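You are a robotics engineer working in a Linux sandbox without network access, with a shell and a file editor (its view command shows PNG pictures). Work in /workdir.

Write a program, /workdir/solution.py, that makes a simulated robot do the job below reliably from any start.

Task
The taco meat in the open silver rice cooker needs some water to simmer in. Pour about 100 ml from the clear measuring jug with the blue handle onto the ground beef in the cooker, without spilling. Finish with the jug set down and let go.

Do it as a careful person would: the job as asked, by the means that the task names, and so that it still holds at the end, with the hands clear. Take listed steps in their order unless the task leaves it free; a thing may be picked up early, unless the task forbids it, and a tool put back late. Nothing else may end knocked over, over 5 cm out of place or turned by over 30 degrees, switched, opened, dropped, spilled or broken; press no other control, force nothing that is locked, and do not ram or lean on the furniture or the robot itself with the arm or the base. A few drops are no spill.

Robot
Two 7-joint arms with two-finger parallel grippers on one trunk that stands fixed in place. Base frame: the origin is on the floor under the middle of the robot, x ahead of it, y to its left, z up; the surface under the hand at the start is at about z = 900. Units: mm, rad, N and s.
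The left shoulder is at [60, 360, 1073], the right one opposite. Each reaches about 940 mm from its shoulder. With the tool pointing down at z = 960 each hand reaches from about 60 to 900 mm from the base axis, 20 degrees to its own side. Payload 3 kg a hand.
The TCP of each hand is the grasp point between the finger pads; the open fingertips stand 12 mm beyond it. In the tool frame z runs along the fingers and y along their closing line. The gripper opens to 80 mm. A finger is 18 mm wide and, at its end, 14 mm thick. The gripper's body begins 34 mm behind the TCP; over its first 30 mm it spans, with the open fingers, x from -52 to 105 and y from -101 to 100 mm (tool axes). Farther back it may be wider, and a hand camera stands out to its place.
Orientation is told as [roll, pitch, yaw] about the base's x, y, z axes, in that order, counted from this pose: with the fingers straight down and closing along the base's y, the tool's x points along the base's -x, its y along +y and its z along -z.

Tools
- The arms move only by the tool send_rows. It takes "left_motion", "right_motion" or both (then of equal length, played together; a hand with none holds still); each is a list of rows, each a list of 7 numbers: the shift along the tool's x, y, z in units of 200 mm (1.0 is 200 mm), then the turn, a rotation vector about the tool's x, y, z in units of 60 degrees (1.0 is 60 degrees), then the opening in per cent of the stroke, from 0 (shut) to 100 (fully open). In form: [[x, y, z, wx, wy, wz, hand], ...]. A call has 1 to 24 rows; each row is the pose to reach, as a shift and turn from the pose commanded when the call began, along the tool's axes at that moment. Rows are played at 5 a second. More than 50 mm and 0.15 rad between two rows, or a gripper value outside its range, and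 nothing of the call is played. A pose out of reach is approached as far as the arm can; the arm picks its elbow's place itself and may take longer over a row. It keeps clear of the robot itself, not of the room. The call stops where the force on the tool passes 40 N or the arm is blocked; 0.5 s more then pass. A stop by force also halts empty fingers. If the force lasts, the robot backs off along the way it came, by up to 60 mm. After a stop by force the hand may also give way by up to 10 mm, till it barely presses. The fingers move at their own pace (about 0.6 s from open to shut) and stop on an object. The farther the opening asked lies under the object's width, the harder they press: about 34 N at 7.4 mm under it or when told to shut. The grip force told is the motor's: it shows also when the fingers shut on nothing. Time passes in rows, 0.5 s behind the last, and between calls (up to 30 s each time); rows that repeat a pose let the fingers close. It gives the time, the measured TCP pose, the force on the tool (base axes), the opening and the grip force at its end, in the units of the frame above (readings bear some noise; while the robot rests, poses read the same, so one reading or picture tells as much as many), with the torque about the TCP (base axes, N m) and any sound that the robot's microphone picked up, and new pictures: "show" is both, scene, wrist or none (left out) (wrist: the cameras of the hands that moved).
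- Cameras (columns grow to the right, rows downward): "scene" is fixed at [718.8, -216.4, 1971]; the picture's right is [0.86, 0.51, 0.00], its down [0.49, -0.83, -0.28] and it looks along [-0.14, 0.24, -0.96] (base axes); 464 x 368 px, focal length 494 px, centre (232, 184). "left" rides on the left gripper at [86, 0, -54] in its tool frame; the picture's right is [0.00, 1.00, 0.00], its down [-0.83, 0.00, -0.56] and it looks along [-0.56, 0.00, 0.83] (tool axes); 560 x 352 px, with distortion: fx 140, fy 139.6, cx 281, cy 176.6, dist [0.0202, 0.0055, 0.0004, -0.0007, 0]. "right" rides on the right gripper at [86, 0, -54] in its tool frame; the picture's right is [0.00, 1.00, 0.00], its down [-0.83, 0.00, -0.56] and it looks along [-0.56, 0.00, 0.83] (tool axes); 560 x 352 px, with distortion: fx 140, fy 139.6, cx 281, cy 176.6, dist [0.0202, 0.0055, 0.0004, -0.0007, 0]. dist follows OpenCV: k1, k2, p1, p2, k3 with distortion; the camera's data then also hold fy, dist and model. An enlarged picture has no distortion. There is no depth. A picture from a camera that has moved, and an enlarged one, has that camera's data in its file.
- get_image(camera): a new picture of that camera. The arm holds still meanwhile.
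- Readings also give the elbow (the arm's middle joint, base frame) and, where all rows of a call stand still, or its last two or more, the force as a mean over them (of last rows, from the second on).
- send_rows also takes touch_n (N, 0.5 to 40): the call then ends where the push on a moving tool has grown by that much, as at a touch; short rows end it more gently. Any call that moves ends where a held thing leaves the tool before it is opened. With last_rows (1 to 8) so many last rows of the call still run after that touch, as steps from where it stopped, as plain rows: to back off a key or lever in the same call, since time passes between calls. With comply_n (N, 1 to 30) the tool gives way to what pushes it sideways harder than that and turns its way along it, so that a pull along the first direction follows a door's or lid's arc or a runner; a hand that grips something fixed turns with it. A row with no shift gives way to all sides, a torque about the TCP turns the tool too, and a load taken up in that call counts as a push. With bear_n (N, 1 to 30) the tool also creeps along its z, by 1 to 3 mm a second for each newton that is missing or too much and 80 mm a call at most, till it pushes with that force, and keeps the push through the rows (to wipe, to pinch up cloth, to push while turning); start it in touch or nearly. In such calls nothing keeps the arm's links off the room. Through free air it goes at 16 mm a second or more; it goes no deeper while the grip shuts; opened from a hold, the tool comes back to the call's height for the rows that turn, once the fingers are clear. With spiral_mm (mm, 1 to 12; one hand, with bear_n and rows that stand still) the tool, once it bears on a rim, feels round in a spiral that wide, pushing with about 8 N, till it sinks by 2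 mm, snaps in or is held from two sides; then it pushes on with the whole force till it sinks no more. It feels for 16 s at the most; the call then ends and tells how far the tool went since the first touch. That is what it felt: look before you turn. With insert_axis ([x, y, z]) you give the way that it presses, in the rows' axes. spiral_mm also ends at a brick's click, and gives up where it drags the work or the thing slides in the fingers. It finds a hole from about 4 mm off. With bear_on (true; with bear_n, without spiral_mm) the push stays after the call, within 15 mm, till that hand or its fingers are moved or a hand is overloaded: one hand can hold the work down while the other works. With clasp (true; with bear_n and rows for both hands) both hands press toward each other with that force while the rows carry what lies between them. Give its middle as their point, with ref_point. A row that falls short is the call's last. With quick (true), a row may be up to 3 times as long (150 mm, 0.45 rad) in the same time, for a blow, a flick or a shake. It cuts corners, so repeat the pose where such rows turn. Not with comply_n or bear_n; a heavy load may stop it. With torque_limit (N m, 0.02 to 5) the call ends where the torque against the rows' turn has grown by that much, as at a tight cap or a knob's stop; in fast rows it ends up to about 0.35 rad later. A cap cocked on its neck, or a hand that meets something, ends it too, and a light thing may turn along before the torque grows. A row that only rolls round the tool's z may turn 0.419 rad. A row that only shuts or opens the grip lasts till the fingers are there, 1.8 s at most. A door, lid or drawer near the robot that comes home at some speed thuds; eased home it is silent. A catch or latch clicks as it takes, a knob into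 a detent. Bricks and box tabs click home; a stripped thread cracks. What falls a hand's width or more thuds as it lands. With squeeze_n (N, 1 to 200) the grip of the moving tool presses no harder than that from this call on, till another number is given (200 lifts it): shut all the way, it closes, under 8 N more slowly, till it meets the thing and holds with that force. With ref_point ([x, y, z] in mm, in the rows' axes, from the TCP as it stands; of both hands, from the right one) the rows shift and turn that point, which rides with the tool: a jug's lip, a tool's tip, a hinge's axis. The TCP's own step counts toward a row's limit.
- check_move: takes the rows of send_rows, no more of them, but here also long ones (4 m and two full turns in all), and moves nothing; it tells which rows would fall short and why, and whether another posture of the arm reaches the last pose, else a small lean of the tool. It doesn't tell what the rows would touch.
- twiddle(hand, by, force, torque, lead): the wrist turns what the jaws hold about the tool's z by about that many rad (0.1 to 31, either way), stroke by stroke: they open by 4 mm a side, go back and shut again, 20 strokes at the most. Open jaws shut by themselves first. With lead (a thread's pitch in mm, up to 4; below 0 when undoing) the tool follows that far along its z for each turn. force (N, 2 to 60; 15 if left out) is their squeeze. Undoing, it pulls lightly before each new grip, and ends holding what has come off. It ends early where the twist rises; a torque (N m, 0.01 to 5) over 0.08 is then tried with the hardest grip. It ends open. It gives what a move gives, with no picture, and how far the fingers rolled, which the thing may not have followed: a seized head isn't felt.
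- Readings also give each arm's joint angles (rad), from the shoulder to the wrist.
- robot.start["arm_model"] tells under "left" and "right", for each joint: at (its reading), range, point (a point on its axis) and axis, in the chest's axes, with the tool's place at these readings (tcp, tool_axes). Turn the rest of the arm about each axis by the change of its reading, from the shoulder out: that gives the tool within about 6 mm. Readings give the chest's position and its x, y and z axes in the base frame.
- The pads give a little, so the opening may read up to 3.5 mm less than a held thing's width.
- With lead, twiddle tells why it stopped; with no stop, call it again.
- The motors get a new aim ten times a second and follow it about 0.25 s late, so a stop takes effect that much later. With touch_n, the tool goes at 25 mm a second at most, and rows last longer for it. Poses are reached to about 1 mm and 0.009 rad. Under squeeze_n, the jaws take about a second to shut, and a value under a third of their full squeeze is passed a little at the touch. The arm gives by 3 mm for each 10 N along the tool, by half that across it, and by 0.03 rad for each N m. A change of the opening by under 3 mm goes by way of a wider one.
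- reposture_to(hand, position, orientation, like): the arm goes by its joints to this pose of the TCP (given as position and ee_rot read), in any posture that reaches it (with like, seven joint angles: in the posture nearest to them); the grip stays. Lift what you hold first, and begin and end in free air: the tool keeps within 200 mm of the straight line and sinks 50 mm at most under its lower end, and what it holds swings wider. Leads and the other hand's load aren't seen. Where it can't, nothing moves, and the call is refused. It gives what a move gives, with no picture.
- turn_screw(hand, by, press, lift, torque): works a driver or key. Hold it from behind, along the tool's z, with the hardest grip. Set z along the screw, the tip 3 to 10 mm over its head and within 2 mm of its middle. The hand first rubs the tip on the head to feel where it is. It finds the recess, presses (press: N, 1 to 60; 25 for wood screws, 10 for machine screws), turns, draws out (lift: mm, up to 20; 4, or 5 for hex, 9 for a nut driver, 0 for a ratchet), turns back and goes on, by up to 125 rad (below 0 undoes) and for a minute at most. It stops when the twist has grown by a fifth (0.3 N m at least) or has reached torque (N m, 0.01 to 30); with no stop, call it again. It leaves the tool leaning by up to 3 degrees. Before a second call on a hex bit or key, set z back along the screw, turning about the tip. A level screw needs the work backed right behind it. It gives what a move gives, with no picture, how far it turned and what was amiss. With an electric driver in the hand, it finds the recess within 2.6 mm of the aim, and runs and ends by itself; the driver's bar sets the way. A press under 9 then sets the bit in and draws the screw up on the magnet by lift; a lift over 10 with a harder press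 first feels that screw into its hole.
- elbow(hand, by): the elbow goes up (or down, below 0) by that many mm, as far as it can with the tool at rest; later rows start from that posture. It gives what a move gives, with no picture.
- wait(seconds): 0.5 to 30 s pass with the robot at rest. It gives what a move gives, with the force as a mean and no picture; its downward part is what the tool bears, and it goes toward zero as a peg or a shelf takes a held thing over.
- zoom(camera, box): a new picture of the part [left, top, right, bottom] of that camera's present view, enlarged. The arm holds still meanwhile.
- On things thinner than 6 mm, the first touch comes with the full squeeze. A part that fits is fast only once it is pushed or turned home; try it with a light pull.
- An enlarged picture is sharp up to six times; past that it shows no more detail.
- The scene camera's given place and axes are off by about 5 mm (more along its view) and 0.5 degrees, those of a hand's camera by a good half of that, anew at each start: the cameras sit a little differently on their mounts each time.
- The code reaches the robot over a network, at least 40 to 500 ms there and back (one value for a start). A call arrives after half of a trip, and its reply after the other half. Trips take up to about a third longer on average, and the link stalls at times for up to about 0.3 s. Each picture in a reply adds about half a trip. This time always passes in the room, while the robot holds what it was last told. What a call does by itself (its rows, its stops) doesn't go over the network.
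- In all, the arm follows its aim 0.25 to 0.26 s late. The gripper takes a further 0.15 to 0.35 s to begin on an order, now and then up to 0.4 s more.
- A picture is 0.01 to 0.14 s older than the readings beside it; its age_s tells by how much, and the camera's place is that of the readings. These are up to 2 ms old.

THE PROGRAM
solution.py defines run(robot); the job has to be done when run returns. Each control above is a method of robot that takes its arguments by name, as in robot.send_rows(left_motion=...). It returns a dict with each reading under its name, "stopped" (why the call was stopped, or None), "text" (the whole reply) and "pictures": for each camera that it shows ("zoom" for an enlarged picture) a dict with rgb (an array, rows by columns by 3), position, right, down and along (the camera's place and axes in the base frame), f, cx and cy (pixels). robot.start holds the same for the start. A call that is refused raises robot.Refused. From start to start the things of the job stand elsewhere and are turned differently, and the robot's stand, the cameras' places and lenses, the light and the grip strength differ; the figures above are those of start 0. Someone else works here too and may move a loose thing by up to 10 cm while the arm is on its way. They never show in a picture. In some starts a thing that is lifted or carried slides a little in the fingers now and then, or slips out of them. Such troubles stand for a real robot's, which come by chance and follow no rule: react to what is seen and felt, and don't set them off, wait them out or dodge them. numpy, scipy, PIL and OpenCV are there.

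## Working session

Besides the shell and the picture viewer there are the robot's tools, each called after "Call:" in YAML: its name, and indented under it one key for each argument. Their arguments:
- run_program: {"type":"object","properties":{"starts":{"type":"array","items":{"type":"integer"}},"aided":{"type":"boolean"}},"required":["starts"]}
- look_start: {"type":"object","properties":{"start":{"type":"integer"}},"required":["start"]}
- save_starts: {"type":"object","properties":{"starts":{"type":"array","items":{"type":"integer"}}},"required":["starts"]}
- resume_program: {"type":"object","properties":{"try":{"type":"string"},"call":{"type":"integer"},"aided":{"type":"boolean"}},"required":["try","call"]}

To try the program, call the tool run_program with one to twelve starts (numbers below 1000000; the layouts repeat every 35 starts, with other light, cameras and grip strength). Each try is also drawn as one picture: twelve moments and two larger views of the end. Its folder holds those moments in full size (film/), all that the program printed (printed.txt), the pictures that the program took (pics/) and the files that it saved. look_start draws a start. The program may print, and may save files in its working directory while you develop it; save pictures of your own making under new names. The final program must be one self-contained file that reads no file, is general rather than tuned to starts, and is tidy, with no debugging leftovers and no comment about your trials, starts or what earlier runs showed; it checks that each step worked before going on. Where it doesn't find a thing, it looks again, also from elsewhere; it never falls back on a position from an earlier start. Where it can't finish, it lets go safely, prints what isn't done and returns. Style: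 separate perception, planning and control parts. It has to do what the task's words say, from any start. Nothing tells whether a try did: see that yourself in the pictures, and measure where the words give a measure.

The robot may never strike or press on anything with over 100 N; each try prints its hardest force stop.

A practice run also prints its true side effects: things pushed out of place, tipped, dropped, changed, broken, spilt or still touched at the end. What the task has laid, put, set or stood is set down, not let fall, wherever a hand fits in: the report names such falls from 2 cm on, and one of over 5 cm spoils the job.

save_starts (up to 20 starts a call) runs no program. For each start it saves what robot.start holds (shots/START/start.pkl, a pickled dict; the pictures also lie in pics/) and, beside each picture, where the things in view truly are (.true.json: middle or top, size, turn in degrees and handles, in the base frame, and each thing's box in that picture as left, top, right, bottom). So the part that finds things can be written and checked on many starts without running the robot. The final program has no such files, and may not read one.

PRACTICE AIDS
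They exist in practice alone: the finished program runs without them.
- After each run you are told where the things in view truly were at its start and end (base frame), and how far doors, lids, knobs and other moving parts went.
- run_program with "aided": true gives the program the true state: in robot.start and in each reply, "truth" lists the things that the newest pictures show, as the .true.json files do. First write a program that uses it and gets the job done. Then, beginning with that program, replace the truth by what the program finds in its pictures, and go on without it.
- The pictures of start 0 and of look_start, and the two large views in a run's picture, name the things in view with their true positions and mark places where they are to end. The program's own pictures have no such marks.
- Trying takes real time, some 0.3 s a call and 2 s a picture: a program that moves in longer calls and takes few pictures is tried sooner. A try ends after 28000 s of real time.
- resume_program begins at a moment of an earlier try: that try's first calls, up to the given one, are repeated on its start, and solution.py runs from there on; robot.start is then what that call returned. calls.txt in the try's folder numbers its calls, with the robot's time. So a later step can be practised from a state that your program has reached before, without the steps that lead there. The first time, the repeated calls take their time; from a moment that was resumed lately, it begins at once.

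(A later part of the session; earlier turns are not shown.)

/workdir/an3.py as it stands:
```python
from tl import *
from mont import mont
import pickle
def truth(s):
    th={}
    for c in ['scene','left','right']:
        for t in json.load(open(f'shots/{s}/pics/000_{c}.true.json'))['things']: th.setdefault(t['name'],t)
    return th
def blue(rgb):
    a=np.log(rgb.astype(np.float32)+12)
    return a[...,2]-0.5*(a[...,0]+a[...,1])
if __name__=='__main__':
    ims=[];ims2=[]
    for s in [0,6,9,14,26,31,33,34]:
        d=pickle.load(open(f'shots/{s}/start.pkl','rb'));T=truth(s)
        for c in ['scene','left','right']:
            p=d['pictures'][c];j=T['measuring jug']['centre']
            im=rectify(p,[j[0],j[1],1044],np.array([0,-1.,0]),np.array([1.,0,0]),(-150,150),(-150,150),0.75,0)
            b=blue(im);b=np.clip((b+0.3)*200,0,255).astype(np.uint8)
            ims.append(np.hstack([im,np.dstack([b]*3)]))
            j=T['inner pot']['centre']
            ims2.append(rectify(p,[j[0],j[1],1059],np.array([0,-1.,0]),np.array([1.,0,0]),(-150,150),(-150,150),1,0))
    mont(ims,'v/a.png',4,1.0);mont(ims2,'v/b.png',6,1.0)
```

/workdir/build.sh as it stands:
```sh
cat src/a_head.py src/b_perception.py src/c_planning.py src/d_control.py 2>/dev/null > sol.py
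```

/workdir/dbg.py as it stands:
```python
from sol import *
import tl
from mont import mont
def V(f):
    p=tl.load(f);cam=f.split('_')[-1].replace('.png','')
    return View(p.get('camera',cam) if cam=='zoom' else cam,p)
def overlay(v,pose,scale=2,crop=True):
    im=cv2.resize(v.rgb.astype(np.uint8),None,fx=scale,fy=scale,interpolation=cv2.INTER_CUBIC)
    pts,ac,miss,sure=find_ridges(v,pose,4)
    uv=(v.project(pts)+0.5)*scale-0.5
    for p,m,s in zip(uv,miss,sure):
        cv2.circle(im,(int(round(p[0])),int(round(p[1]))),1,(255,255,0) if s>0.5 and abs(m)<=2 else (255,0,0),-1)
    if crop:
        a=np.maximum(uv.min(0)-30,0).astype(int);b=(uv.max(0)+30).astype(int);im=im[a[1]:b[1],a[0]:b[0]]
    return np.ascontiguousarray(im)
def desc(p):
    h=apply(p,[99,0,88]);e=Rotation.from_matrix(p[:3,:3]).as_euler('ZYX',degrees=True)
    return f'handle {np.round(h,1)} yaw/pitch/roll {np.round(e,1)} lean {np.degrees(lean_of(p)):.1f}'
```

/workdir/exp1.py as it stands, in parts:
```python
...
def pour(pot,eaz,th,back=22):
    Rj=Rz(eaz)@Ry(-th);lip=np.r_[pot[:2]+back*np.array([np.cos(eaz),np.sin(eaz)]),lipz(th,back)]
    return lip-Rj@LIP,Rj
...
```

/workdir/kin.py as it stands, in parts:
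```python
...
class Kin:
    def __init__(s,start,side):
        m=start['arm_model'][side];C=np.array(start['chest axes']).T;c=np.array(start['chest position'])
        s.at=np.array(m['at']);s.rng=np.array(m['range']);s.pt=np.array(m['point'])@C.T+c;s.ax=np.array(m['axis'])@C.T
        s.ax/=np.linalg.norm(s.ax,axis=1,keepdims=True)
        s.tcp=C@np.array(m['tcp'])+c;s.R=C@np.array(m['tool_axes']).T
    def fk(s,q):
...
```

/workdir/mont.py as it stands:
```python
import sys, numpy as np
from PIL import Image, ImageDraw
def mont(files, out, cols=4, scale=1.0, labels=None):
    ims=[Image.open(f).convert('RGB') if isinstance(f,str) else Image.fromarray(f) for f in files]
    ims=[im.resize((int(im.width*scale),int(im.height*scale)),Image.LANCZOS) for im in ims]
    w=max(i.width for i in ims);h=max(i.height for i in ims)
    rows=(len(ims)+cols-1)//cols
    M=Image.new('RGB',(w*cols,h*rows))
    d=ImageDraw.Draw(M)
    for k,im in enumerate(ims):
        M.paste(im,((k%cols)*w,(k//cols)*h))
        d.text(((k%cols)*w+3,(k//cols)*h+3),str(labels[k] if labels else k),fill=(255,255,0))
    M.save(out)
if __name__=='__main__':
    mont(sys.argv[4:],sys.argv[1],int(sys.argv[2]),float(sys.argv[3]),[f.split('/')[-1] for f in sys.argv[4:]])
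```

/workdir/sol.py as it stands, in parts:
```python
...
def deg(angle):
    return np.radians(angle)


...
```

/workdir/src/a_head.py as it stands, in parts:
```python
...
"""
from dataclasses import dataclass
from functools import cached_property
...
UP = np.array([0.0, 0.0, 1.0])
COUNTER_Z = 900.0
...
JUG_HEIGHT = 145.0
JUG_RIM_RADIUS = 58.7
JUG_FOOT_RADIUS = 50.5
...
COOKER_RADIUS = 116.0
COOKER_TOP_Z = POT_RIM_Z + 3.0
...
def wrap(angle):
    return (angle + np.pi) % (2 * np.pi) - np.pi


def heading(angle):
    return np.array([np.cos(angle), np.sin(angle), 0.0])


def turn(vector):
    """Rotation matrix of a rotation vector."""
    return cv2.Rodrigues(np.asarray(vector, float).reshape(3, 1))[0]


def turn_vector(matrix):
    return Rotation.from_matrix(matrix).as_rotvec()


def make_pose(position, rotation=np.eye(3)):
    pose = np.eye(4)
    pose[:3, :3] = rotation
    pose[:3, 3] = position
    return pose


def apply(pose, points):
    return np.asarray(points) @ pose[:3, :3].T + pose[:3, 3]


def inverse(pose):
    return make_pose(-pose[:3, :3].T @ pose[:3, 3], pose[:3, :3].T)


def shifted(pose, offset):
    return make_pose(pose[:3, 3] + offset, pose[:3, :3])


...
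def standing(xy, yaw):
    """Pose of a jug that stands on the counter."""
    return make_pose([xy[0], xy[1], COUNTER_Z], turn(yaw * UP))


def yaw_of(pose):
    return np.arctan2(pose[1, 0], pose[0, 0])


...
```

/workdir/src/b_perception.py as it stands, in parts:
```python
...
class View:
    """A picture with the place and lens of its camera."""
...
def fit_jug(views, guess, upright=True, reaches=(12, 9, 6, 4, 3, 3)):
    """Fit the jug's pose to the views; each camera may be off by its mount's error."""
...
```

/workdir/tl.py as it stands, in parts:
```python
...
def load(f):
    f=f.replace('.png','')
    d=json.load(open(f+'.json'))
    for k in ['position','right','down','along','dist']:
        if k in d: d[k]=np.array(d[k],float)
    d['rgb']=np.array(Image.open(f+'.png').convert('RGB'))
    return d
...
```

View /workdir/v/a.png

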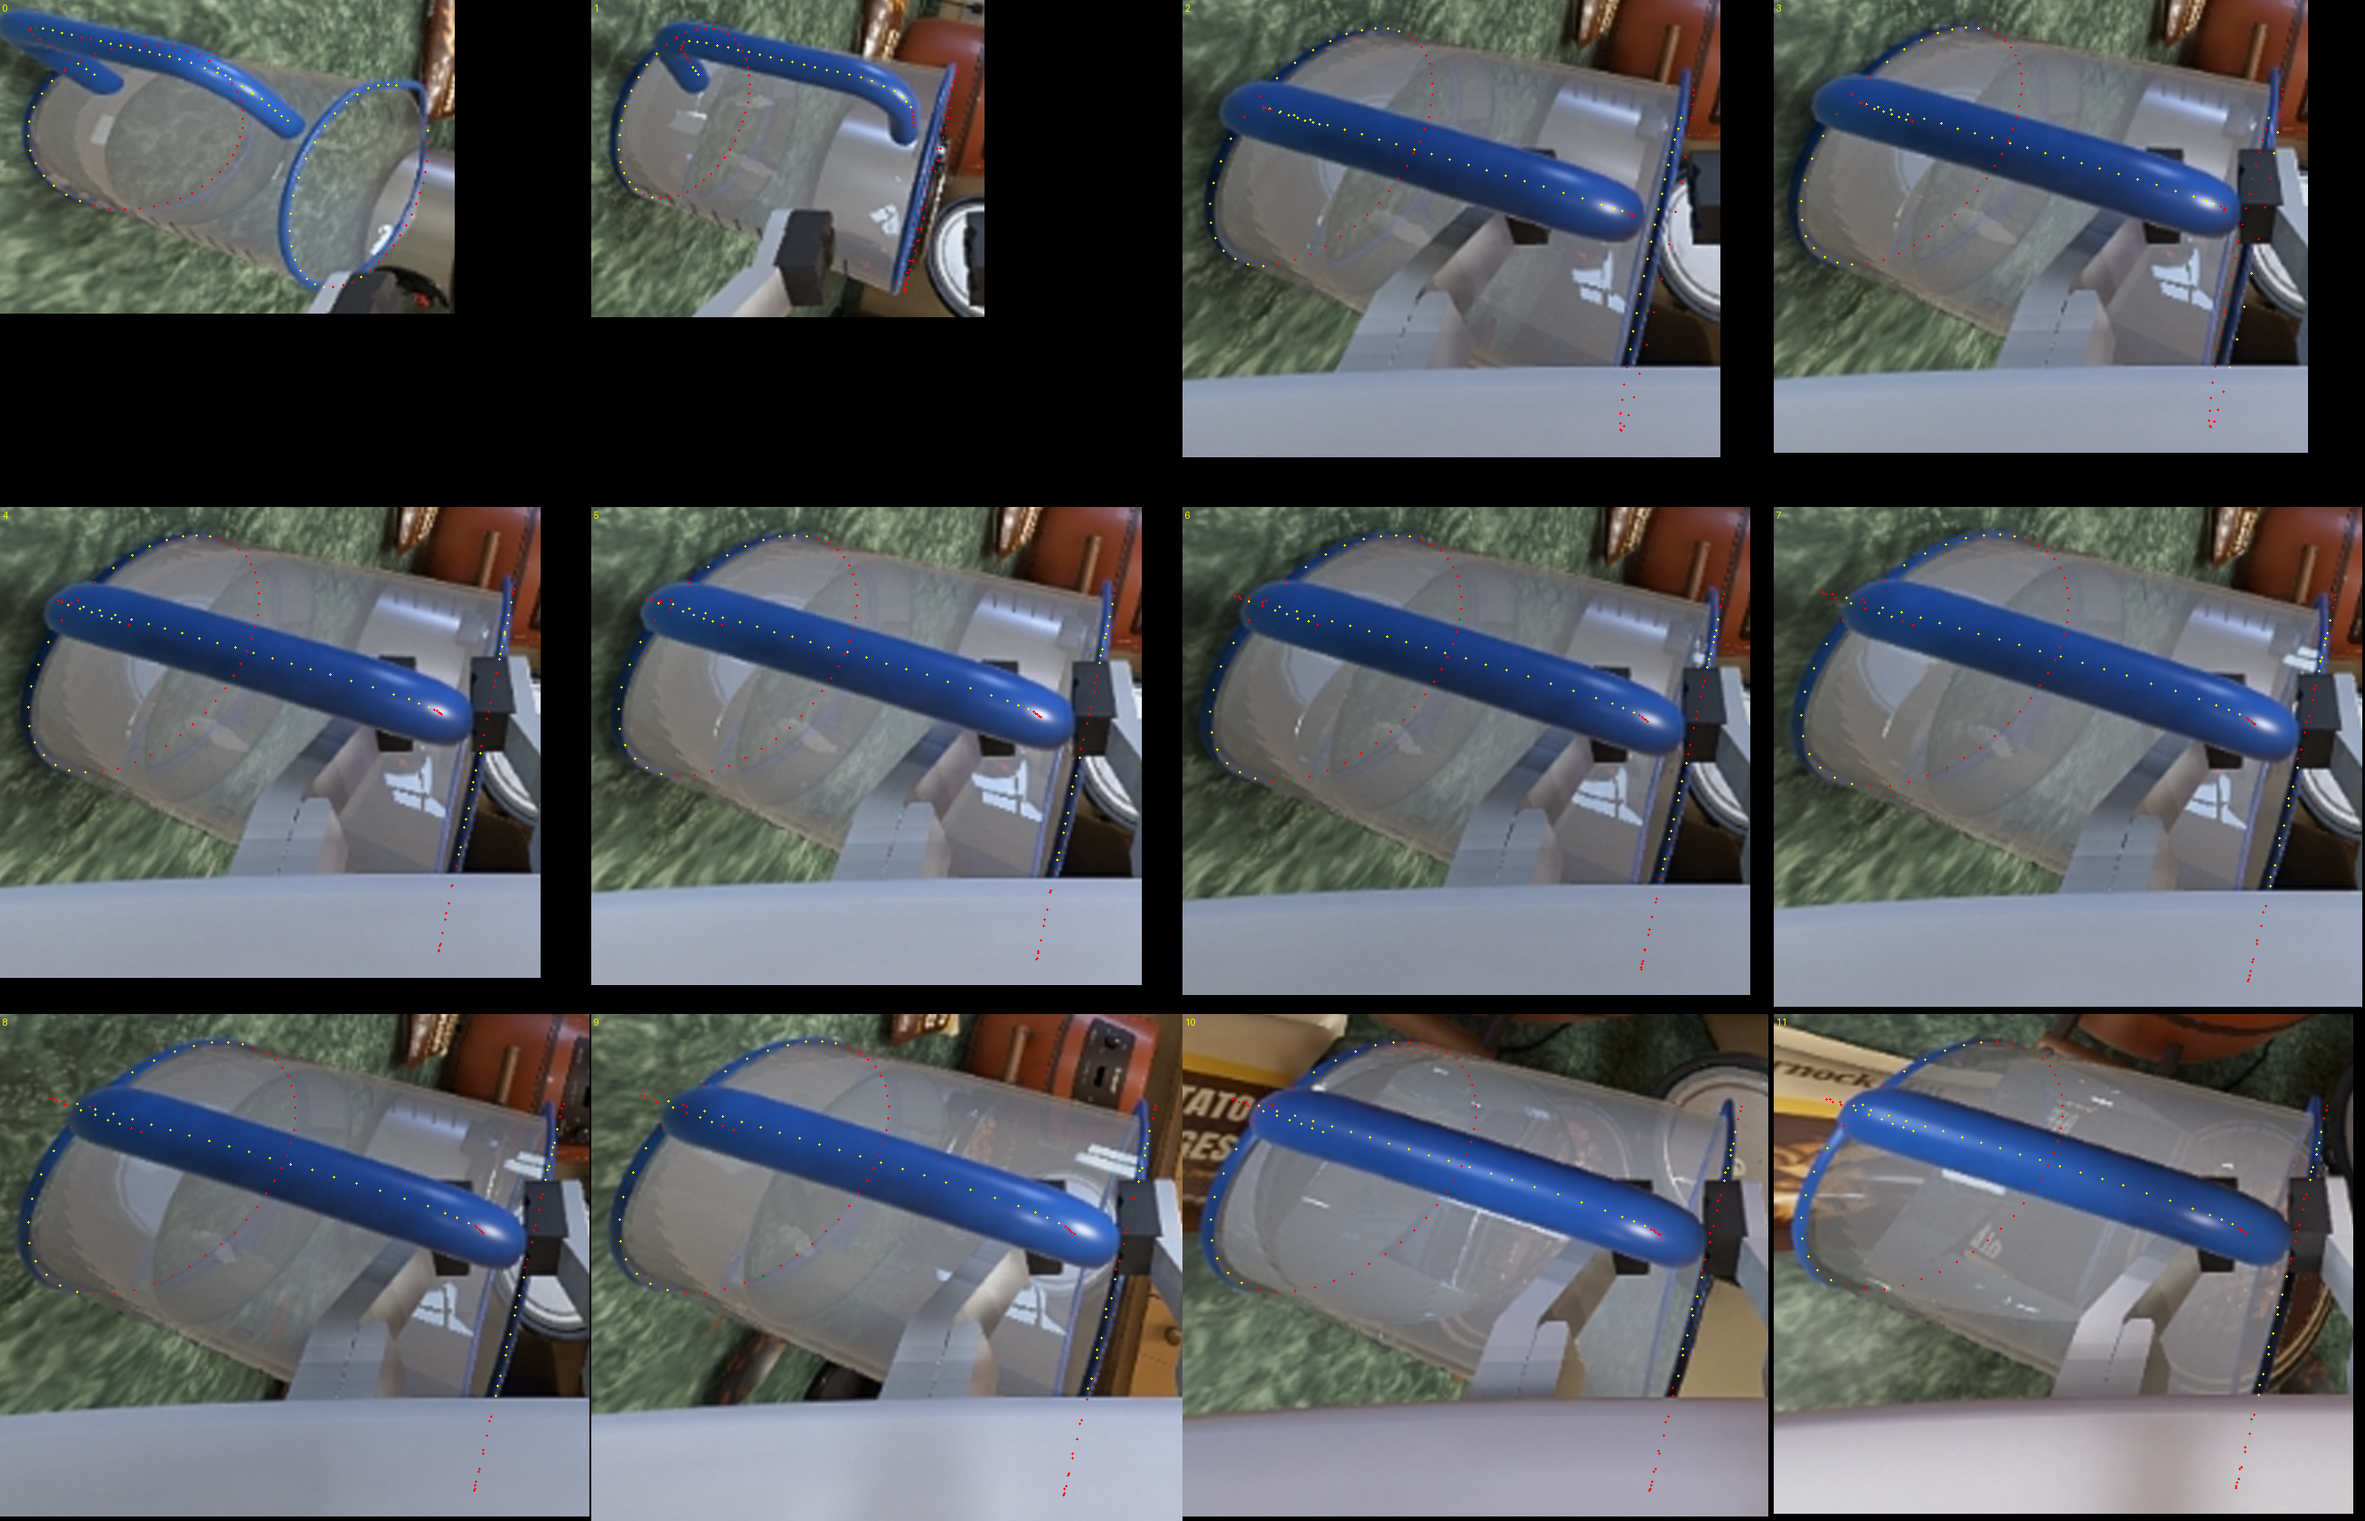

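```bash
cd /workdir; cat runs/009_start21/pics/052_zoom.json; echo; python - <<'E'
from dbg import *
R='runs/009_start21/pics/'
y=deg(166);g=standing(np.array([378,113])-99*heading(y)[:2],y)
def campose(v): return make_pose(v.origin,v.axes.T)
v0=V(R+'013_left.png');rel=inverse(campose(v0))@g
ims=[]
tr={43:([786,239,1266],51),50:([790,218,1259],63),57:([791,210,1259],67),64:([793,205,1259],69),71:([794,201,1259],71),85:([796,192,1258],74),99:([798,184,1257],79)}
for n in tr:
    l=V(R+f'{n:03d}_left.png');s=V(R+f'{n:03d}_scene.png');r=V(R+f'{n+1:03d}_right.png');z=View('right',tl.load(R+f'{n+2:03d}_zoom.png'))
    print(n,tr[n])
    for name,vs in [('z',[z]),('lz',[l,z]),('lr',[l,r]),('lzs',[l,z,s])]:
        f=fit_jug(vs,campose(l)@rel,upright=False,reaches=(16,12,9,6,4,3));print('  ',name,desc(f.pose),round(f.rim,2),round(f.handle,2))
        if name=='lz' and n in(43,57,99): ims+=[overlay(z,f.pose,2),overlay(l,f.pose,3)]
mont(ims,'v/a.png',2,0.8)
E
```

```text
{"position": [385.9, -457.8, 1454.7], "right": [-0.7514, 0.6597, 0.014], "down": [0.3322, 0.3598, 0.8718], "along": [0.5701, 0.6598, -0.4895], "f": 829.5, "cx": 271.0, "cy": 122.2, "age_s": 0.112}
43 ([786, 239, 1266], 51)
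   z handle [ 780.5  243.6 1272.2] yaw/pitch/roll [104.  -50.7  -1.9] lean 50.8 0.79 0.24
   lz handle [ 781.2  239.8 1273.4] yaw/pitch/roll [102.8 -50.2  -1.2] lean 50.2 0.79 0.65
   lr handle [ 780.4  251.9 1264.8] yaw/pitch/roll [102.3 -43.   -0.5] lean 43.0 0.38 0.72
   lzs handle [ 781.1  239.3 1273.2] yaw/pitch/roll [102.7 -50.2  -1.1] lean 50.2 0.79 0.65
50 ([790, 218, 1259], 63)
   z handle [ 783.4  222.4 1265. ] yaw/pitch/roll [106.1 -63.3  -4. ] lean 63.4 0.95 0.23
   lz handle [ 784.7  217.7 1266.6] yaw/pitch/roll [103.7 -62.7  -2. ] lean 62.7 0.95 0.65
   lr handle [ 783.9  230.6 1261.2] yaw/pitch/roll [102.6 -55.9  -0.8] lean 55.9 0.42 0.73
   lzs handle [ 784.7  217.4 1266.3] yaw/pitch/roll [103.1 -62.7  -1.5] lean 62.7 0.96 0.85
57 ([791, 210, 1259], 67)
   z handle [ 785.   214.6 1264. ] yaw/pitch/roll [105.9 -67.2  -3.8] lean 67.3 0.95 0.19
   lz handle [ 786.   209.2 1265.7] yaw/pitch/roll [103.  -66.6  -1.4] lean 66.6 0.94 0.65
   lr handle [ 785.   222.2 1261.4] yaw/pitch/roll [102.  -59.9  -0.3] lean 59.9 0.42 0.73
   lzs handle [ 785.9  208.9 1265.6] yaw/pitch/roll [102.7 -66.6  -1.1] lean 66.6 0.94 0.65
64 ([793, 205, 1259], 69)
   z handle [ 786.5  209.8 1264.3] yaw/pitch/roll [106.4 -69.   -4.4] lean 69.0 0.95 0.16
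   lz handle [ 787.7  204.6 1266.1] yaw/pitch/roll [102.9 -68.5  -1.4] lean 68.5 0.94 0.68
   lr handle [ 786.8  217.2 1262.2] yaw/pitch/roll [101.9 -61.9  -0.2] lean 61.9 0.43 0.73
   lzs handle [ 787.8  204.2 1266. ] yaw/pitch/roll [102.3 -68.5  -0.9] lean 68.5 0.94 0.68
71 ([794, 201, 1259], 71)
   z handle [ 788.2  205.9 1263.9] yaw/pitch/roll [105.5 -70.8  -3.7] lean 70.8 0.97 0.15
   lz handle [ 789.2  200.2 1265.7] yaw/pitch/roll [102.3 -70.5  -0.9] lean 70.5 0.97 0.68
   lr handle [ 788.2  213.  1262.3] yaw/pitch/roll [ 1.017e+02 -6.390e+01 -1.000e-01] lean 63.9 0.41 0.7
   lzs handle [ 789.2  199.9 1265.6] yaw/pitch/roll [102.3 -70.4  -0.9] lean 70.4 0.97 0.68
85 ([796, 192, 1258], 74)
   z handle [ 789.7  196.9 1262.9] yaw/pitch/roll [107.1 -74.3  -5.3] lean 74.4 0.95 0.14
   lz handle [ 791.1  191.6 1264.1] yaw/pitch/roll [102.4 -73.8  -0.9] lean 73.8 0.94 0.68
   lr handle [ 790.2  203.6 1261.7] yaw/pitch/roll [ 1.014e+02 -6.760e+01  1.000e-01] lean 67.6 0.4 0.76
   lzs handle [ 791.2  191.2 1264.1] yaw/pitch/roll [ 1.013e+02 -7.380e+01  1.000e-01] lean 73.7 0.94 0.68
99 ([798, 184, 1257], 79)
   z handle [ 791.8  188.6 1262.2] yaw/pitch/roll [103.6 -78.4  -2. ] lean 78.4 0.94 0.11
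   lz handle [ 792.5  183.1 1263.4] yaw/pitch/roll [ 99.5 -77.9   1.7] lean 77.9 0.93 0.73
   lr handle [ 791.7  194.4 1262. ] yaw/pitch/roll [ 99.7 -71.9   1.8] lean 71.9 0.41 0.76
   lzs handle [ 792.6  182.9 1263.2] yaw/pitch/roll [ 98.9 -77.8   2.2] lean 77.8 0.93 0.73
```

View /workdir/v/a.png

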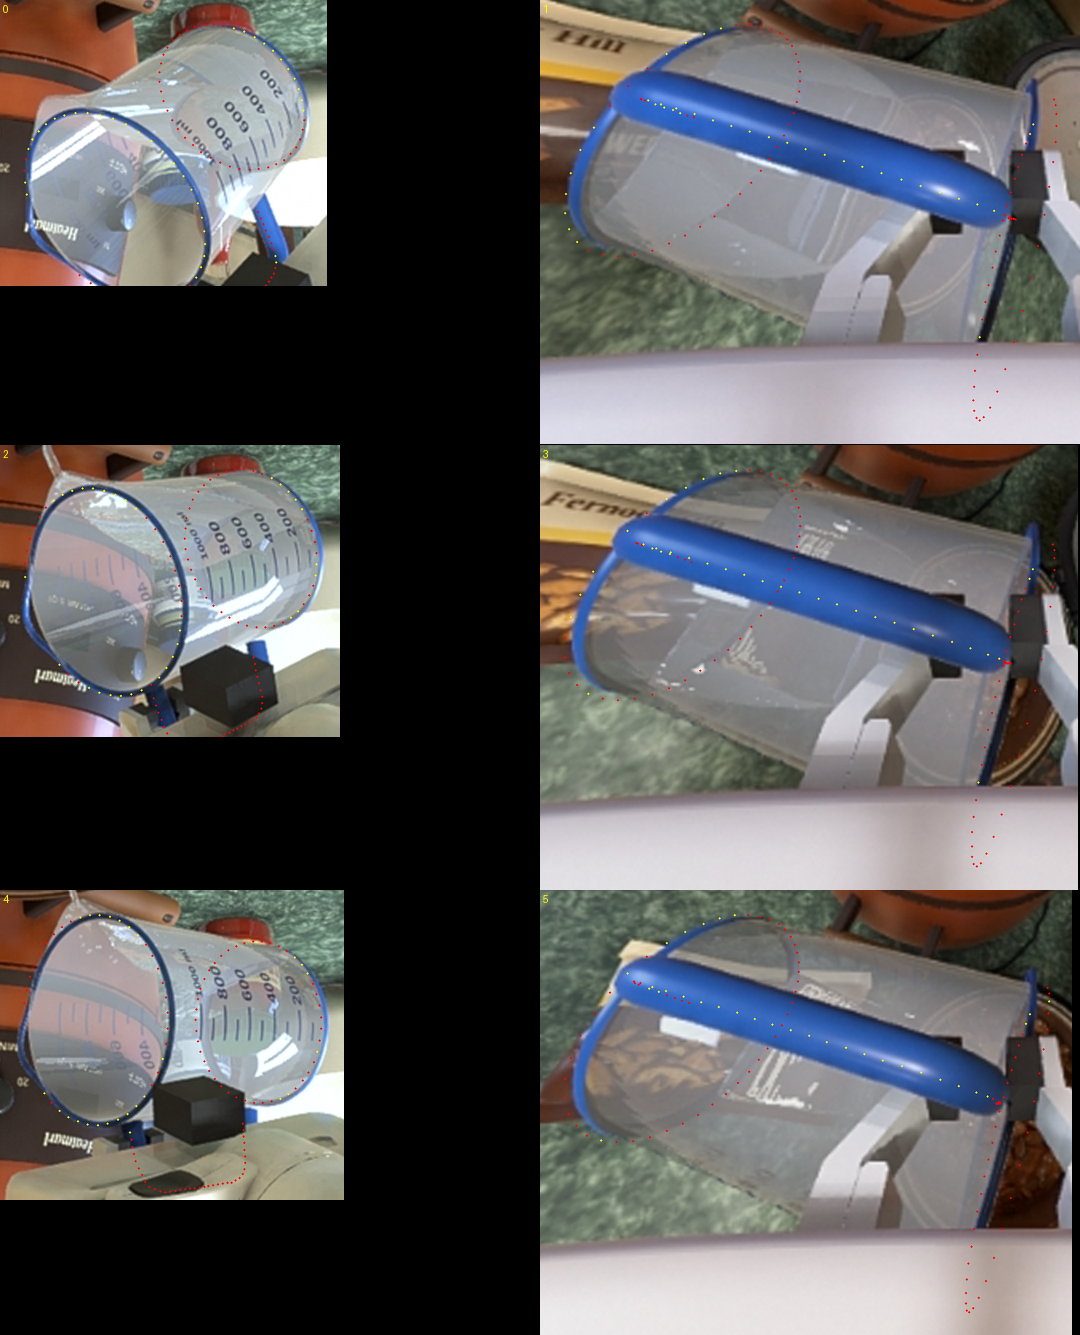

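```bash
cd /workdir; cat > src/c_planning.py <<'E'

# ======================================================================================
# Planning
# ======================================================================================

POUR_YAW = deg(103)        # the handle points to the pouring arm's side, away from the open lid
READY_TILT = deg(30)
STEEPEST_TILT = deg(80)
CARRY_HEIGHT = COOKER_TOP_Z + 30 - COUNTER_Z
TURN_HEIGHT = 10.0         # a jug that is only turned stays just clear of the counter
JOINT_MARGIN = 0.25
CLEARANCE = 10.0


def tool_rotation(z_axis, x_axis):
    return np.c_[x_axis, np.cross(z_axis, x_axis), z_axis]


def side_grip():
    """Hand pose in the jug's frame, for pouring: one finger through the handle, one above it."""
    side = np.array([0, np.cos(deg(15)), np.sin(deg(15))])
    out = heading(0)
    cos, sin = np.cos(deg(28)), np.sin(deg(28))
    return make_pose([78, 0, 133], tool_rotation(-cos * side - sin * out, cos * out - sin * side))


def top_grip(camera_side):
    """Hand pose in the jug's frame, for turning: from above on the handle's top bar."""
    return make_pose([73, 0, 130], tool_rotation(-UP, camera_side * heading(0)))


def lookout(side, x=420.0):
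    """A hand pose out of the other arm's way, from which the camera overlooks the counter."""
    sign = 1 if side == "left" else -1
    ahead, pitch = heading(-sign * deg(15)), deg(65)
    return make_pose([x, sign * 340, COUNTER_Z + 520],
                     tool_rotation(np.cos(pitch) * ahead - np.sin(pitch) * UP,
                                   -np.sin(pitch) * ahead - np.cos(pitch) * UP))


def line(start, end, count):
    """count poses on the straight way from start (left out) to end."""
    swing = turn_vector(start[:3, :3].T @ end[:3, :3])
    return [make_pose(start[:3, 3] + (end[:3, 3] - start[:3, 3]) * k, start[:3, :3] @ turn(swing * k))
            for k in np.arange(1, count + 1) / count]


def backed_off(hand, distance):
    return shifted(hand, -distance * hand[:3, 2])


def approach(jug, grip):
    """Hand poses above the jug, just short of the handle, and on it."""
    grasp = jug @ grip
    near = backed_off(grasp, 60)
    return shifted(near, (COUNTER_Z + 310 - near[2, 3]) * UP), near, grasp


def pouring(pot, tilt):
    """Jug pose at a tilt: the lip over the pot's middle, as low as the cooker's edge allows."""
    short = 22.0
    slope = np.clip(deg(94) - tilt, 0, deg(85))
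    rise = min((COOKER_RADIUS - short) * np.tan(slope), JUG_HEIGHT * np.sin(slope))
    lip = np.r_[pot[:2], COOKER_TOP_Z + 18 + rise] + short * heading(POUR_YAW)
    rotation = turn(POUR_YAW * UP) @ turn([0, -tilt, 0])
    return make_pose(lip - rotation @ [-60, 0, JUG_HEIGHT], rotation)


def held_volume(tilt):
    """Millilitres that the jug keeps at a tilt."""
    z = np.arange(3.5, JUG_HEIGHT)
    radius = np.interp(z, [0, JUG_HEIGHT], [JUG_FOOT_RADIUS - 2, JUG_RIM_RADIUS - 1])
    edge = np.clip((-64 + (JUG_HEIGHT - z) / np.tan(tilt)) / radius, -1, 1)
    return (radius ** 2 * (np.arccos(-edge) + edge * np.sqrt(1 - edge ** 2))).sum() / 1000


def tilt_holding(volume):
    tilts = deg(np.arange(90, 20, -0.5))
    return np.interp(volume, [held_volume(tilt) for tilt in tilts], tilts)


def turning(jug, place, swing, count):
    """Poses of an upright jug on its way to a place while it turns by swing."""
    return [standing(jug[:2, 3] + (place - jug[:2, 3]) * k, yaw_of(jug) + swing * k)
            for k in np.arange(1, count + 1) / count]


class Kinematics:
    """One arm's joints; all methods work on a batch of postures at once."""

    HAND_BALLS = np.array([(0, y, -68, 40) for y in (-65, -22, 22, 65)]
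                          + [(84, 0, -60, 27), (0, 0, -10, 22), (0, 0, -130, 52)], float)
    STRAIGHT_ELBOW = 0.5

    def __init__(self, start, side):
        model = start["arm_model"][side]
        chest = make_pose(start["chest position"], np.array(start["chest axes"]).T)
        self.rest = np.array(model["at"], float)
        self.low, self.high = np.array(model["range"], float).T
        self.points = apply(chest, model["point"])
        self.axes = np.array(model["axis"]) @ chest[:3, :3].T
        self.axes /= np.linalg.norm(self.axes, axis=1, keepdims=True)
        self.tool = chest @ make_pose(model["tcp"], np.array(model["tool_axes"]).T)

    def forward(self, joints):
        """Tool poses, and the joints' points and axes."""
        chain = np.tile(np.eye(4), (len(joints), 1, 1))
        points, axes = [], []
        for point, axis, angle in zip(self.points, self.axes, (joints - self.rest).T):
            points.append(chain[:, :3, :3] @ point + chain[:, :3, 3])
            axes.append(chain[:, :3, :3] @ axis)
            link = np.tile(np.eye(4), (len(joints), 1, 1))
            link[:, :3, :3] = Rotation.from_rotvec(angle[:, None] * axis).as_matrix()
            link[:, :3, 3] = point - link[:, :3, :3] @ point
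            chain = chain @ link
        return chain @ self.tool, np.stack(points, 1), np.stack(axes, 1)

    def reach(self, goals, joints, rounds):
        """Postures for the goal poses, by the least change from joints, and which got there."""
        for _ in range(rounds):
            tool, points, axes = self.forward(joints)
            swing = Rotation.from_matrix(goals[:, :3, :3] @ tool[:, :3, :3].transpose(0, 2, 1))
            error = np.c_[(goals[:, :3, 3] - tool[:, :3, 3]) / 300, swing.as_rotvec()]
            slopes = np.concatenate([np.cross(axes, tool[:, None, :3, 3] - points) / 300, axes], 2)
            normal = slopes.transpose(0, 2, 1) @ slopes + 1e-3 * np.eye(6)
            change = (slopes @ np.linalg.solve(normal, error[..., None]))[..., 0]
            change /= np.maximum(1, np.abs(change).max(1, keepdims=True) / 0.3)
            joints = np.clip(joints + change, self.low, self.high)
        return joints, np.linalg.norm(error, axis=1) < 0.01

    def margin(self, joints):
        limits = np.minimum(joints - self.low, self.high - joints).min(1)
        return np.minimum(limits, joints[:, 3] - self.STRAIGHT_ELBOW)

    def balls(self, joints):
        """Centres and radii of balls that cover the arm from the elbow out."""
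        tool, points, axes = self.forward(joints)
        elbow, wrist, last = points[:, 3], points[:, 5], points[:, 6]
        links = [(elbow, 85), ((2 * elbow + wrist) / 3, 70), ((elbow + 2 * wrist) / 3, 75),
                 (wrist + 55 * axes[:, 5], 70), (wrist - 55 * axes[:, 5], 70), (last, 70)]
        hand = self.HAND_BALLS[:, :3] @ tool[:, :3, :3].transpose(0, 2, 1) + tool[:, None, :3, 3]
        return (np.concatenate([np.stack([centre for centre, _ in links], 1), hand], 1),
                np.r_[[radius for _, radius in links], self.HAND_BALLS[:, 3]])


@dataclass
class Plan:
    grip: np.ndarray            # hand pose in the jug's frame
    path: list                  # hand poses; the first is above the jug
    place: np.ndarray = None    # for a turn: where the jug is to stand
    swing: float = 0.0          # for a turn: by how much
    cost: float = 0.0
    joints: np.ndarray = None   # posture at the first pose


class Planner:
    """Chooses grips and postures for one arm while the other one stands still."""

    def __init__(self, kinematics, joints, other_balls, pot, jug):
        self.kinematics = kinematics
        self.joints = joints
        self.other_centres, self.other_radii = other_balls
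        self.pot = pot
        self.jug = jug

    def clearance(self, joints, floor):
        """Least distance to the floor level, the cooker, the other arm and the work area's bounds."""
        centres, radii = self.kinematics.balls(joints)
        x, y, z = np.moveaxis(centres, 2, 0)
        beside = np.hypot(x - self.pot[0], y - self.pot[1]) - COOKER_RADIUS
        cooker = np.hypot(np.maximum(beside, 0), np.maximum(z - COOKER_TOP_Z, 0))
        other = np.linalg.norm(centres[:, :, None] - self.other_centres, axis=3) - self.other_radii
        right_bound = min(-540, self.jug[1, 3] - 200)
        gaps = np.minimum.reduce([z - floor, cooker, other.min(2) - 20, y - right_bound,
                                  self.pot[0] + 90 - x]) - radii
        trunk = np.hypot(np.maximum(x - 120, 0), np.maximum(z - COUNTER_Z - 300, 0)) - radii
        return np.minimum(gaps.min(1), trunk[:, 3:].min(1))

    def ranked(self, plans):
        """The plans that the arm can follow with room to spare, each in its best posture, best first."""
        seeds = [self.kinematics.rest + [-0.3 * swivel, 0, swivel, 0.5, 0, 0, roll]
                 for swivel in (-0.5, 0, 0.5, 1.0) for roll in (-2.8, -1.4, 0, 1.2)]
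        paths = np.repeat([plan.path for plan in plans], len(seeds), axis=0)
        first, reached = self.kinematics.reach(paths[:, 0], np.tile(seeds, (len(plans), 1)), 25)
        alive = np.flatnonzero(reached)
        spare = np.full(len(paths), 1.5)

        def keep(joints, floor, reached=True):
            spare[alive] = np.minimum.reduce([spare[alive], self.kinematics.margin(joints) / JOINT_MARGIN,
                                              self.clearance(joints, floor) / CLEARANCE])
            return (spare[alive] >= 1) & reached

        joints = first[alive]
        for k in range(paths.shape[1]):
            if len(alive):
                joints, reached = self.kinematics.reach(paths[alive, k], joints, 3)
                fine = keep(joints, COUNTER_Z, reached)
                alive, joints = alive[fine], joints[fine]
        for k in np.linspace(0.3, 0.9, 5):
            if len(alive):
                alive = alive[keep(self.joints + (first[alive] - self.joints) * k, COUNTER_Z + JUG_HEIGHT)]

        travel = np.abs(first - self.joints)[:, :6].sum(1)
        cost = np.repeat([plan.cost for plan in plans], len(seeds)) - 2 * spare + 0.2 * travel
        best = {}
        for k in alive[np.argsort(cost[alive])]:
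            best.setdefault(k // len(seeds), first[k])
        return [replace(plans[index], joints=joints) for index, joints in best.items()]

    def pour_plan(self, jug):
        grip = side_grip()
        above, near, grasp = approach(jug, grip)
        raised = shifted(grasp, CARRY_HEIGHT * UP)
        tipping = [pouring(self.pot, tilt) @ grip for tilt in np.linspace(READY_TILT, STEEPEST_TILT, 7)]
        return Plan(grip, [above] + line(above, near, 4) + line(near, grasp, 2) + line(grasp, raised, 4)
                    + line(raised, tipping[0], 12) + tipping)

    def pours(self):
        """Ways to take the jug as it stands and pour from it."""
        return self.ranked([self.pour_plan(self.jug)])

    def pouring_stands(self):
        """Poses between the robot and the cooker from which this arm could take the jug and pour."""
        farthest = self.pot[0] - COOKER_RADIUS - 160
        places = [(x, self.pot[1] + dy) for x in farthest - np.array([0, 50]) for dy in (-40, 20, 70)]
        stands = [standing(place, deg(yaw)) for place in places for yaw in (150, 165, 180)]
        plans = self.ranked([replace(self.pour_plan(stand), place=stand[:2, 3], swing=yaw_of(stand))
                             for stand in stands])
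        return [standing(plan.place, plan.swing) for plan in plans]

    def turn_plan(self, grip, place, swing, cost):
        above, near, grasp = approach(self.jug, grip)
        moving = [shifted(pose @ grip, TURN_HEIGHT * UP) for pose in turning(self.jug, place, swing, 20)]
        leaving = line(moving[-1], shifted(moving[-1], above[:3, 3] - grasp[:3, 3]), 3)
        return Plan(grip, [above] + line(above, grasp, 3) + moving + leaving, place, swing, cost)

    def turns(self, stands):
        """Ways to bring the jug to one of the stands, or else part of the way."""
        for share in (1.0, 0.5):
            plans = []
            for stand in stands:
                shift = stand[:2, 3] - self.jug[:2, 3]
                short_way = wrap(yaw_of(stand) - yaw_of(self.jug))
                for swing in (short_way, short_way - np.sign(short_way) * 2 * np.pi):
                    cost = 0.3 * abs(swing) + np.linalg.norm(shift) / 300
                    plans += [self.turn_plan(top_grip(camera_side), self.jug[:2, 3] + share * shift,
                                             share * swing, cost)
                              for camera_side in (-1, 1) if abs(swing) < deg(230)]
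            plans = self.ranked(plans) if plans else []
            if plans:
                return plans
        return []

E
sed -i 's/from dataclasses import dataclass/from dataclasses import dataclass, replace/' src/a_head.py; sh build.sh
cat > t_plan.py <<'E'
import pickle,time,sys,json
from sol import *
from an3 import truth
np.set_printoptions(precision=2,suppress=True,linewidth=200)
def setup(s):
    d=pickle.load(open(f'shots/{s}/start.pkl','rb'));T=truth(s)
    j=T['measuring jug'];y=np.radians(j['yaw']);ax=np.array(j['handles'][0][:2])-99*np.array([np.cos(y),np.sin(y)])
    pot=np.r_[T['inner pot']['centre'][:2],1059]
    K={a:Kinematics(d,a) for a in('left','right')};Q={}
    for a in K:
        q=K[a].rest[None];p=K[a].forward(q)[0][0]
        for g in line(p,lookout(a),8): q,ok=K[a].reach(g[None],q,4)
        Q[a]=q[0]
    def P(a,jug):
        o='left' if a=='right' else 'right';c,r=K[o].balls(Q[o][None]);return Planner(K[a],Q[a],(c[0],r),pot,jug)
    return standing(ax,y),pot,K,Q,P
if __name__=='__main__':
  print([(t,round(held_volume(deg(t)))) for t in (50,55,58,60,63,65,67,69,71,73,74,76,79)])
  for s in range(35):
    jug,pot,K,Q,P=setup(s)
    if s==0: print(Q,K['left'].low,K['left'].high,K['right'].low,K['right'].high,P('right',jug).clearance(Q['right'][None],900))
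    t=time.time();d=P('left',jug).pours();st=P('left',jug).pouring_stands();t1=time.time()-t
    out=f'{s} jug {jug[:2,3].round()} {np.degrees(yaw_of(jug)):.0f} direct {len(d)} stands {len(st)}'
    for a in K:
        t=time.time();pl=P(a,jug).turns(st[:6]);t2=time.time()-t
        out+=f' | {a} {len(pl)}'+(f' {pl[0].place.round()} sw {np.degrees(pl[0].swing):.0f} cam {pl[0].grip[0,0]:.0f} q {pl[0].joints}' if pl else '')
    print(out,round(t1,1),round(t2,1))
E
python t_plan.py
```

```text
[(50, 554), (55, 435), (58, 365), (60, 320), (63, 257), (65, 218), (67, 182), (69, 147), (71, 116), (73, 87), (74, 74), (76, 50), (79, 21)]
{'left': array([ 0.14, -0.7 , -0.07,  1.94,  0.03,  1.48, -0.18]), 'right': array([ 0.16, -0.71, -0.09,  1.94,  0.02,  1.48, -0.17])} [-2.86 -1.73 -2.86  0.1  -2.86 -0.58 -3.65] [2.86 1.73 2.86 3.04 2.86 3.12 2.08] [-2.86 -1.73 -2.86  0.1  -2.86 -0.58 -3.65] [2.86 1.73 2.86 3.04 2.86 3.12 2.08] [47.05]
0 jug [483. 104.] 70 direct 0 stands 3 | left 3 [499.  88.] sw 110 cam 1 q [ 0.24 -0.24  0.14  1.98  0.03  1.4  -1.55] | right 3 [499.  88.] sw 110 cam -1 q [ 0.8   0.54  0.11  0.95 -0.06  1.66 -0.33] 0.2 0.1
1 jug [ 440. -173.] -107 direct 0 stands 12 | left 0 | right 6 [549. -22.] sw -103 cam 1 q [ 0.1  -0.58  0.16  2.27  0.09  1.45 -1.05] 0.3 0.1
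2 jug [488.  55.] -161 direct 1 stands 3 | left 6 [499.  38.] sw -19 cam -1 q [ 0.88 -0.24 -0.12  1.97 -0.03  1.4  -2.04] | right 6 [499.  38.] sw -19 cam -1 q [ 0.91 -0.1  -0.08  1.83 -0.01  1.41 -2.64] 0.2 0.1
3 jug [506. -67.] -10 direct 0 stands 12 | left 12 [549. -72.] sw 160 cam 1 q [ 0.75  0.44 -0.07  1.1   0.03  1.6  -2.63] | right 12 [549. -72.] sw 160 cam -1 q [ 0.5   0.09 -0.    1.6   0.    1.45  0.67] 0.3 0.3
4 jug [461.  18.] -82 direct 0 stands 12 | left 6 [499.  88.] sw -98 cam -1 q [ 0.68  0.07  0.11  1.62 -0.01  1.45 -0.64] | right 6 [499.  88.] sw -98 cam 1 q [ 0.63 -0.16  0.01  1.89  0.    1.41 -1.07] 0.3 0.2
5 jug [ 466. -116.] 43 direct 0 stands 12 | left 7 [549. -22.] sw 107 cam 1 q [ 0.7   0.22  0.06  1.43 -0.01  1.5  -1.64] | right 7 [549. -22.] sw 107 cam -1 q [ 0.41 -0.06  0.15  1.78  0.01  1.42 -0.19] 0.3 0.2
6 jug [329. 128.] 39 direct 0 stands 3 | left 6 [499.  88.] sw 141 cam 1 q [ 0.11 -0.61  0.3   2.27  0.17  1.46 -2.12] | right 6 [499. 138.] sw 141 cam -1 q [ 0.74  0.23  0.33  1.43 -0.07  1.5   0.39] 0.2 0.2
7 jug [ 579. -132.] -168 direct 0 stands 0 | left 0 | right 0 0.3 0.0
8 jug [396.  31.] -167 direct 0 stands 3 | left 6 [499.  28.] sw -13 cam -1 q [ 0.14 -0.5   0.61  2.11  0.28  1.46 -2.25] | right 6 [499.  28.] sw -13 cam -1 q [ 1.05 -0.32 -0.08  2.06 -0.03  1.41 -2.39] 0.2 0.1
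9 jug [412.  82.] 106 direct 0 stands 12 | left 6 [549.  38.] sw 44 cam 1 q [ 0.45 -0.53  0.08  2.23  0.04  1.44 -0.77] | right 6 [549.  38.] sw 44 cam -1 q [ 0.9   0.16  0.11  1.51 -0.02  1.48 -0.84] 0.2 0.2
10 jug [366. -39.] 64 direct 0 stands 3 | left 3 [499. -22.] sw 116 cam 1 q [ 0.72 -0.27  0.05  2.01  0.01  1.4  -1.26] | right 3 [499. -22.] sw 116 cam -1 q [ 0.99 -0.16 -0.12  1.89 -0.02  1.41 -0.25] 0.2 0.1
11 jug [449. 117.] -84 direct 0 stands 12 | left 6 [499.  88.] sw -96 cam -1 q [ 0.51 -0.18  0.14  1.91  0.03  1.41 -0.81] | right 6 [499.  88.] sw -96 cam 1 q [ 0.41  0.02  0.39  1.69 -0.01  1.43 -0.88] 0.3 0.1
12 jug [365. 173.] 46 direct 0 stands 3 | left 6 [499.  88.] sw 134 cam 1 q [ 0.23 -0.57  0.1   2.26  0.05  1.44 -2.03] | right 6 [499.  88.] sw 134 cam -1 q [ 0.5   0.6   0.87  1.04 -0.45  1.67  0.42] 0.1 0.2
13 jug [549.  85.] 77 direct 0 stands 12 | left 6 [549.  88.] sw 73 cam 1 q [ 0.19 -0.06  0.19  1.78  0.01  1.42 -1.42] | right 0 0.3 0.1
14 jug [465.  31.] 10 direct 0 stands 3 | left 6 [499.  38.] sw 170 cam 1 q [ 0.58  0.03  0.    1.67 -0.    1.44 -2.38] | right 6 [499.  38.] sw 170 cam -1 q [ 0.62  0.21  0.1   1.44 -0.02  1.49  0.54] 0.2 0.2
15 jug [ 349. -318.] -70 direct 0 stands 3 | left 0 | right 0 0.2 0.1
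16 jug [ 491. -142.] 96 direct 1 stands 18 | left 6 [549.  28.] sw 54 cam 1 q [ 0.67  0.14  0.13  1.54 -0.02  1.47 -0.66] | right 6 [549.  28.] sw 54 cam -1 q [ 0.66 -0.15 -0.06  1.89 -0.01  1.41 -1.07] 0.4 0.2
17 jug [387.  12.] 52 direct 0 stands 12 | left 6 [549.  38.] sw 98 cam 1 q [ 0.74 -0.28 -0.07  2.02 -0.02  1.4  -1.55] | right 6 [549.  38.] sw 98 cam -1 q [ 0.44  0.02  0.42  1.69 -0.01  1.43 -0.04] 0.3 0.2
18 jug [483. 133.] 122 direct 0 stands 3 | left 3 [499. 138.] sw 58 cam 1 q [ 0.23 -0.45  0.14  2.17  0.06  1.42 -0.66] | right 3 [499. 138.] sw 58 cam -1 q [ 0.87  0.43  0.14  1.13 -0.06  1.59 -1.14] 0.2 0.1
19 jug [ 479. -205.] -51 direct 0 stands 12 | left 0 | right 11 [549. -22.] sw -159 cam 1 q [ 0.12 -0.27  0.07  2.01  0.02  1.4  -2.06] 0.2 0.3
20 jug [439.  52.] -24 direct 0 stands 3 | left 6 [499.  38.] sw -156 cam -1 q [ 0.16 -0.01  0.48  1.73  0.01  1.43  0.22] | right 6 [499.  38.] sw -156 cam 1 q [ 0.44  0.08  0.28  1.61 -0.02  1.45 -2.  ] 0.2 0.2
21 jug [474.  89.] 166 direct 0 stands 12 | left 12 [549.  88.] sw -1 cam -1 q [ 0.52 -0.42  0.09  2.15  0.04  1.42 -2.79] | right 12 [549.  88.] sw -1 cam 1 q [ 0.47  0.06  0.49  1.64 -0.03  1.44  1.2 ] 0.3 0.2
22 jug [ 486. -123.] -115 direct 0 stands 12 | left 6 [549. -22.] sw -95 cam -1 q [ 0.86  0.43  0.13  1.12 -0.05  1.59 -1.03] | right 6 [549. -22.] sw -95 cam 1 q [ 0.07 -0.43  0.28  2.14  0.12  1.42 -0.83] 0.3 0.2
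23 jug [346. 138.] 168 direct 0 stands 3 | left 0 | right 6 [499. 138.] sw 12 cam 1 q [ 0.08 -0.04  1.07  1.73  0.03  1.43  1.36] 0.2 0.1
24 jug [ 434. -164.] -39 direct 0 stands 12 | left 0 | right 12 [549. -72.] sw -171 cam 1 q [ 0.11 -0.34  0.19  2.06  0.06  1.41 -2.18] 0.3 0.2
25 jug [ 487. -206.] 134 direct 0 stands 12 | left 12 [549.  28.] sw 16 cam 1 q [ 0.89  0.26  0.05  1.37 -0.01  1.51  0.14] | right 12 [549.  28.] sw 16 cam -1 q [ 0.37 -0.42  0.11  2.14  0.05  1.41 -1.88] 0.3 0.2
26 jug [ 460. -163.] -96 direct 0 stands 12 | left 0 | right 6 [549. -72.] sw -114 cam 1 q [ 0.14 -0.47  0.14  2.18  0.06  1.42 -1.22] 0.3 0.2
27 jug [520. 212.] -37 direct 0 stands 18 | left 6 [549. 138.] sw -143 cam -1 q [ 0.11 -0.03  0.24  1.75  0.01  1.42 -0.3 ] | right 0 0.3 0.2
28 jug [ 476. -106.] -112 direct 0 stands 12 | left 6 [549. -22.] sw -98 cam -1 q [ 0.86  0.36  0.11  1.23 -0.04  1.55 -0.99] | right 6 [549. -22.] sw -98 cam 1 q [ 0.23 -0.41  0.18  2.13  0.07  1.42 -0.81] 0.3 0.2
29 jug [439.  20.] -72 direct 0 stands 12 | left 6 [549.  38.] sw -108 cam -1 q [ 0.34  0.04  0.47  1.67 -0.02  1.44 -0.45] | right 9 [549.  38.] sw -108 cam 1 q [ 0.55 -0.17  0.09  1.91  0.02  1.41 -1.24] 0.3 0.2
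30 jug [532. 180.] -94 direct 0 stands 18 | left 6 [549. 138.] sw -86 cam -1 q [ 0.03 -0.11  0.44  1.83  0.05  1.41 -1.18] | right 6 [549. 138.] sw -86 cam 1 q [ 0.6   0.36  0.25  1.23 -0.09  1.56 -0.67] 0.3 0.2
31 jug [584. 119.] -78 direct 0 stands 0 | left 0 | right 0 0.3 0.0
32 jug [ 501. -104.] -164 direct 0 stands 12 | left 12 [549. -22.] sw -46 cam 1 q [ 0.57  0.17  0.38  1.51 -0.06  1.48  1.24] | right 12 [549. -22.] sw -46 cam -1 q [ 0.46 -0.38  0.09  2.11  0.03  1.41 -2.88] 0.3 0.2
33 jug [383.  22.] -59 direct 0 stands 12 | left 11 [549.  88.] sw -121 cam -1 q [ 0.2  -0.09  0.61  1.8   0.05  1.42 -0.23] | right 11 [549.  88.] sw -121 cam 1 q [ 0.79 -0.25 -0.06  1.99 -0.01  1.4  -1.37] 0.3 0.3
34 jug [ 535. -299.] -1 direct 0 stands 18 | left 0 | right 12 [549.  38.] sw 151 cam -1 q [ 0.2  -0.04 -0.09  1.75 -0.    1.42  0.13] 0.4 0.3
```

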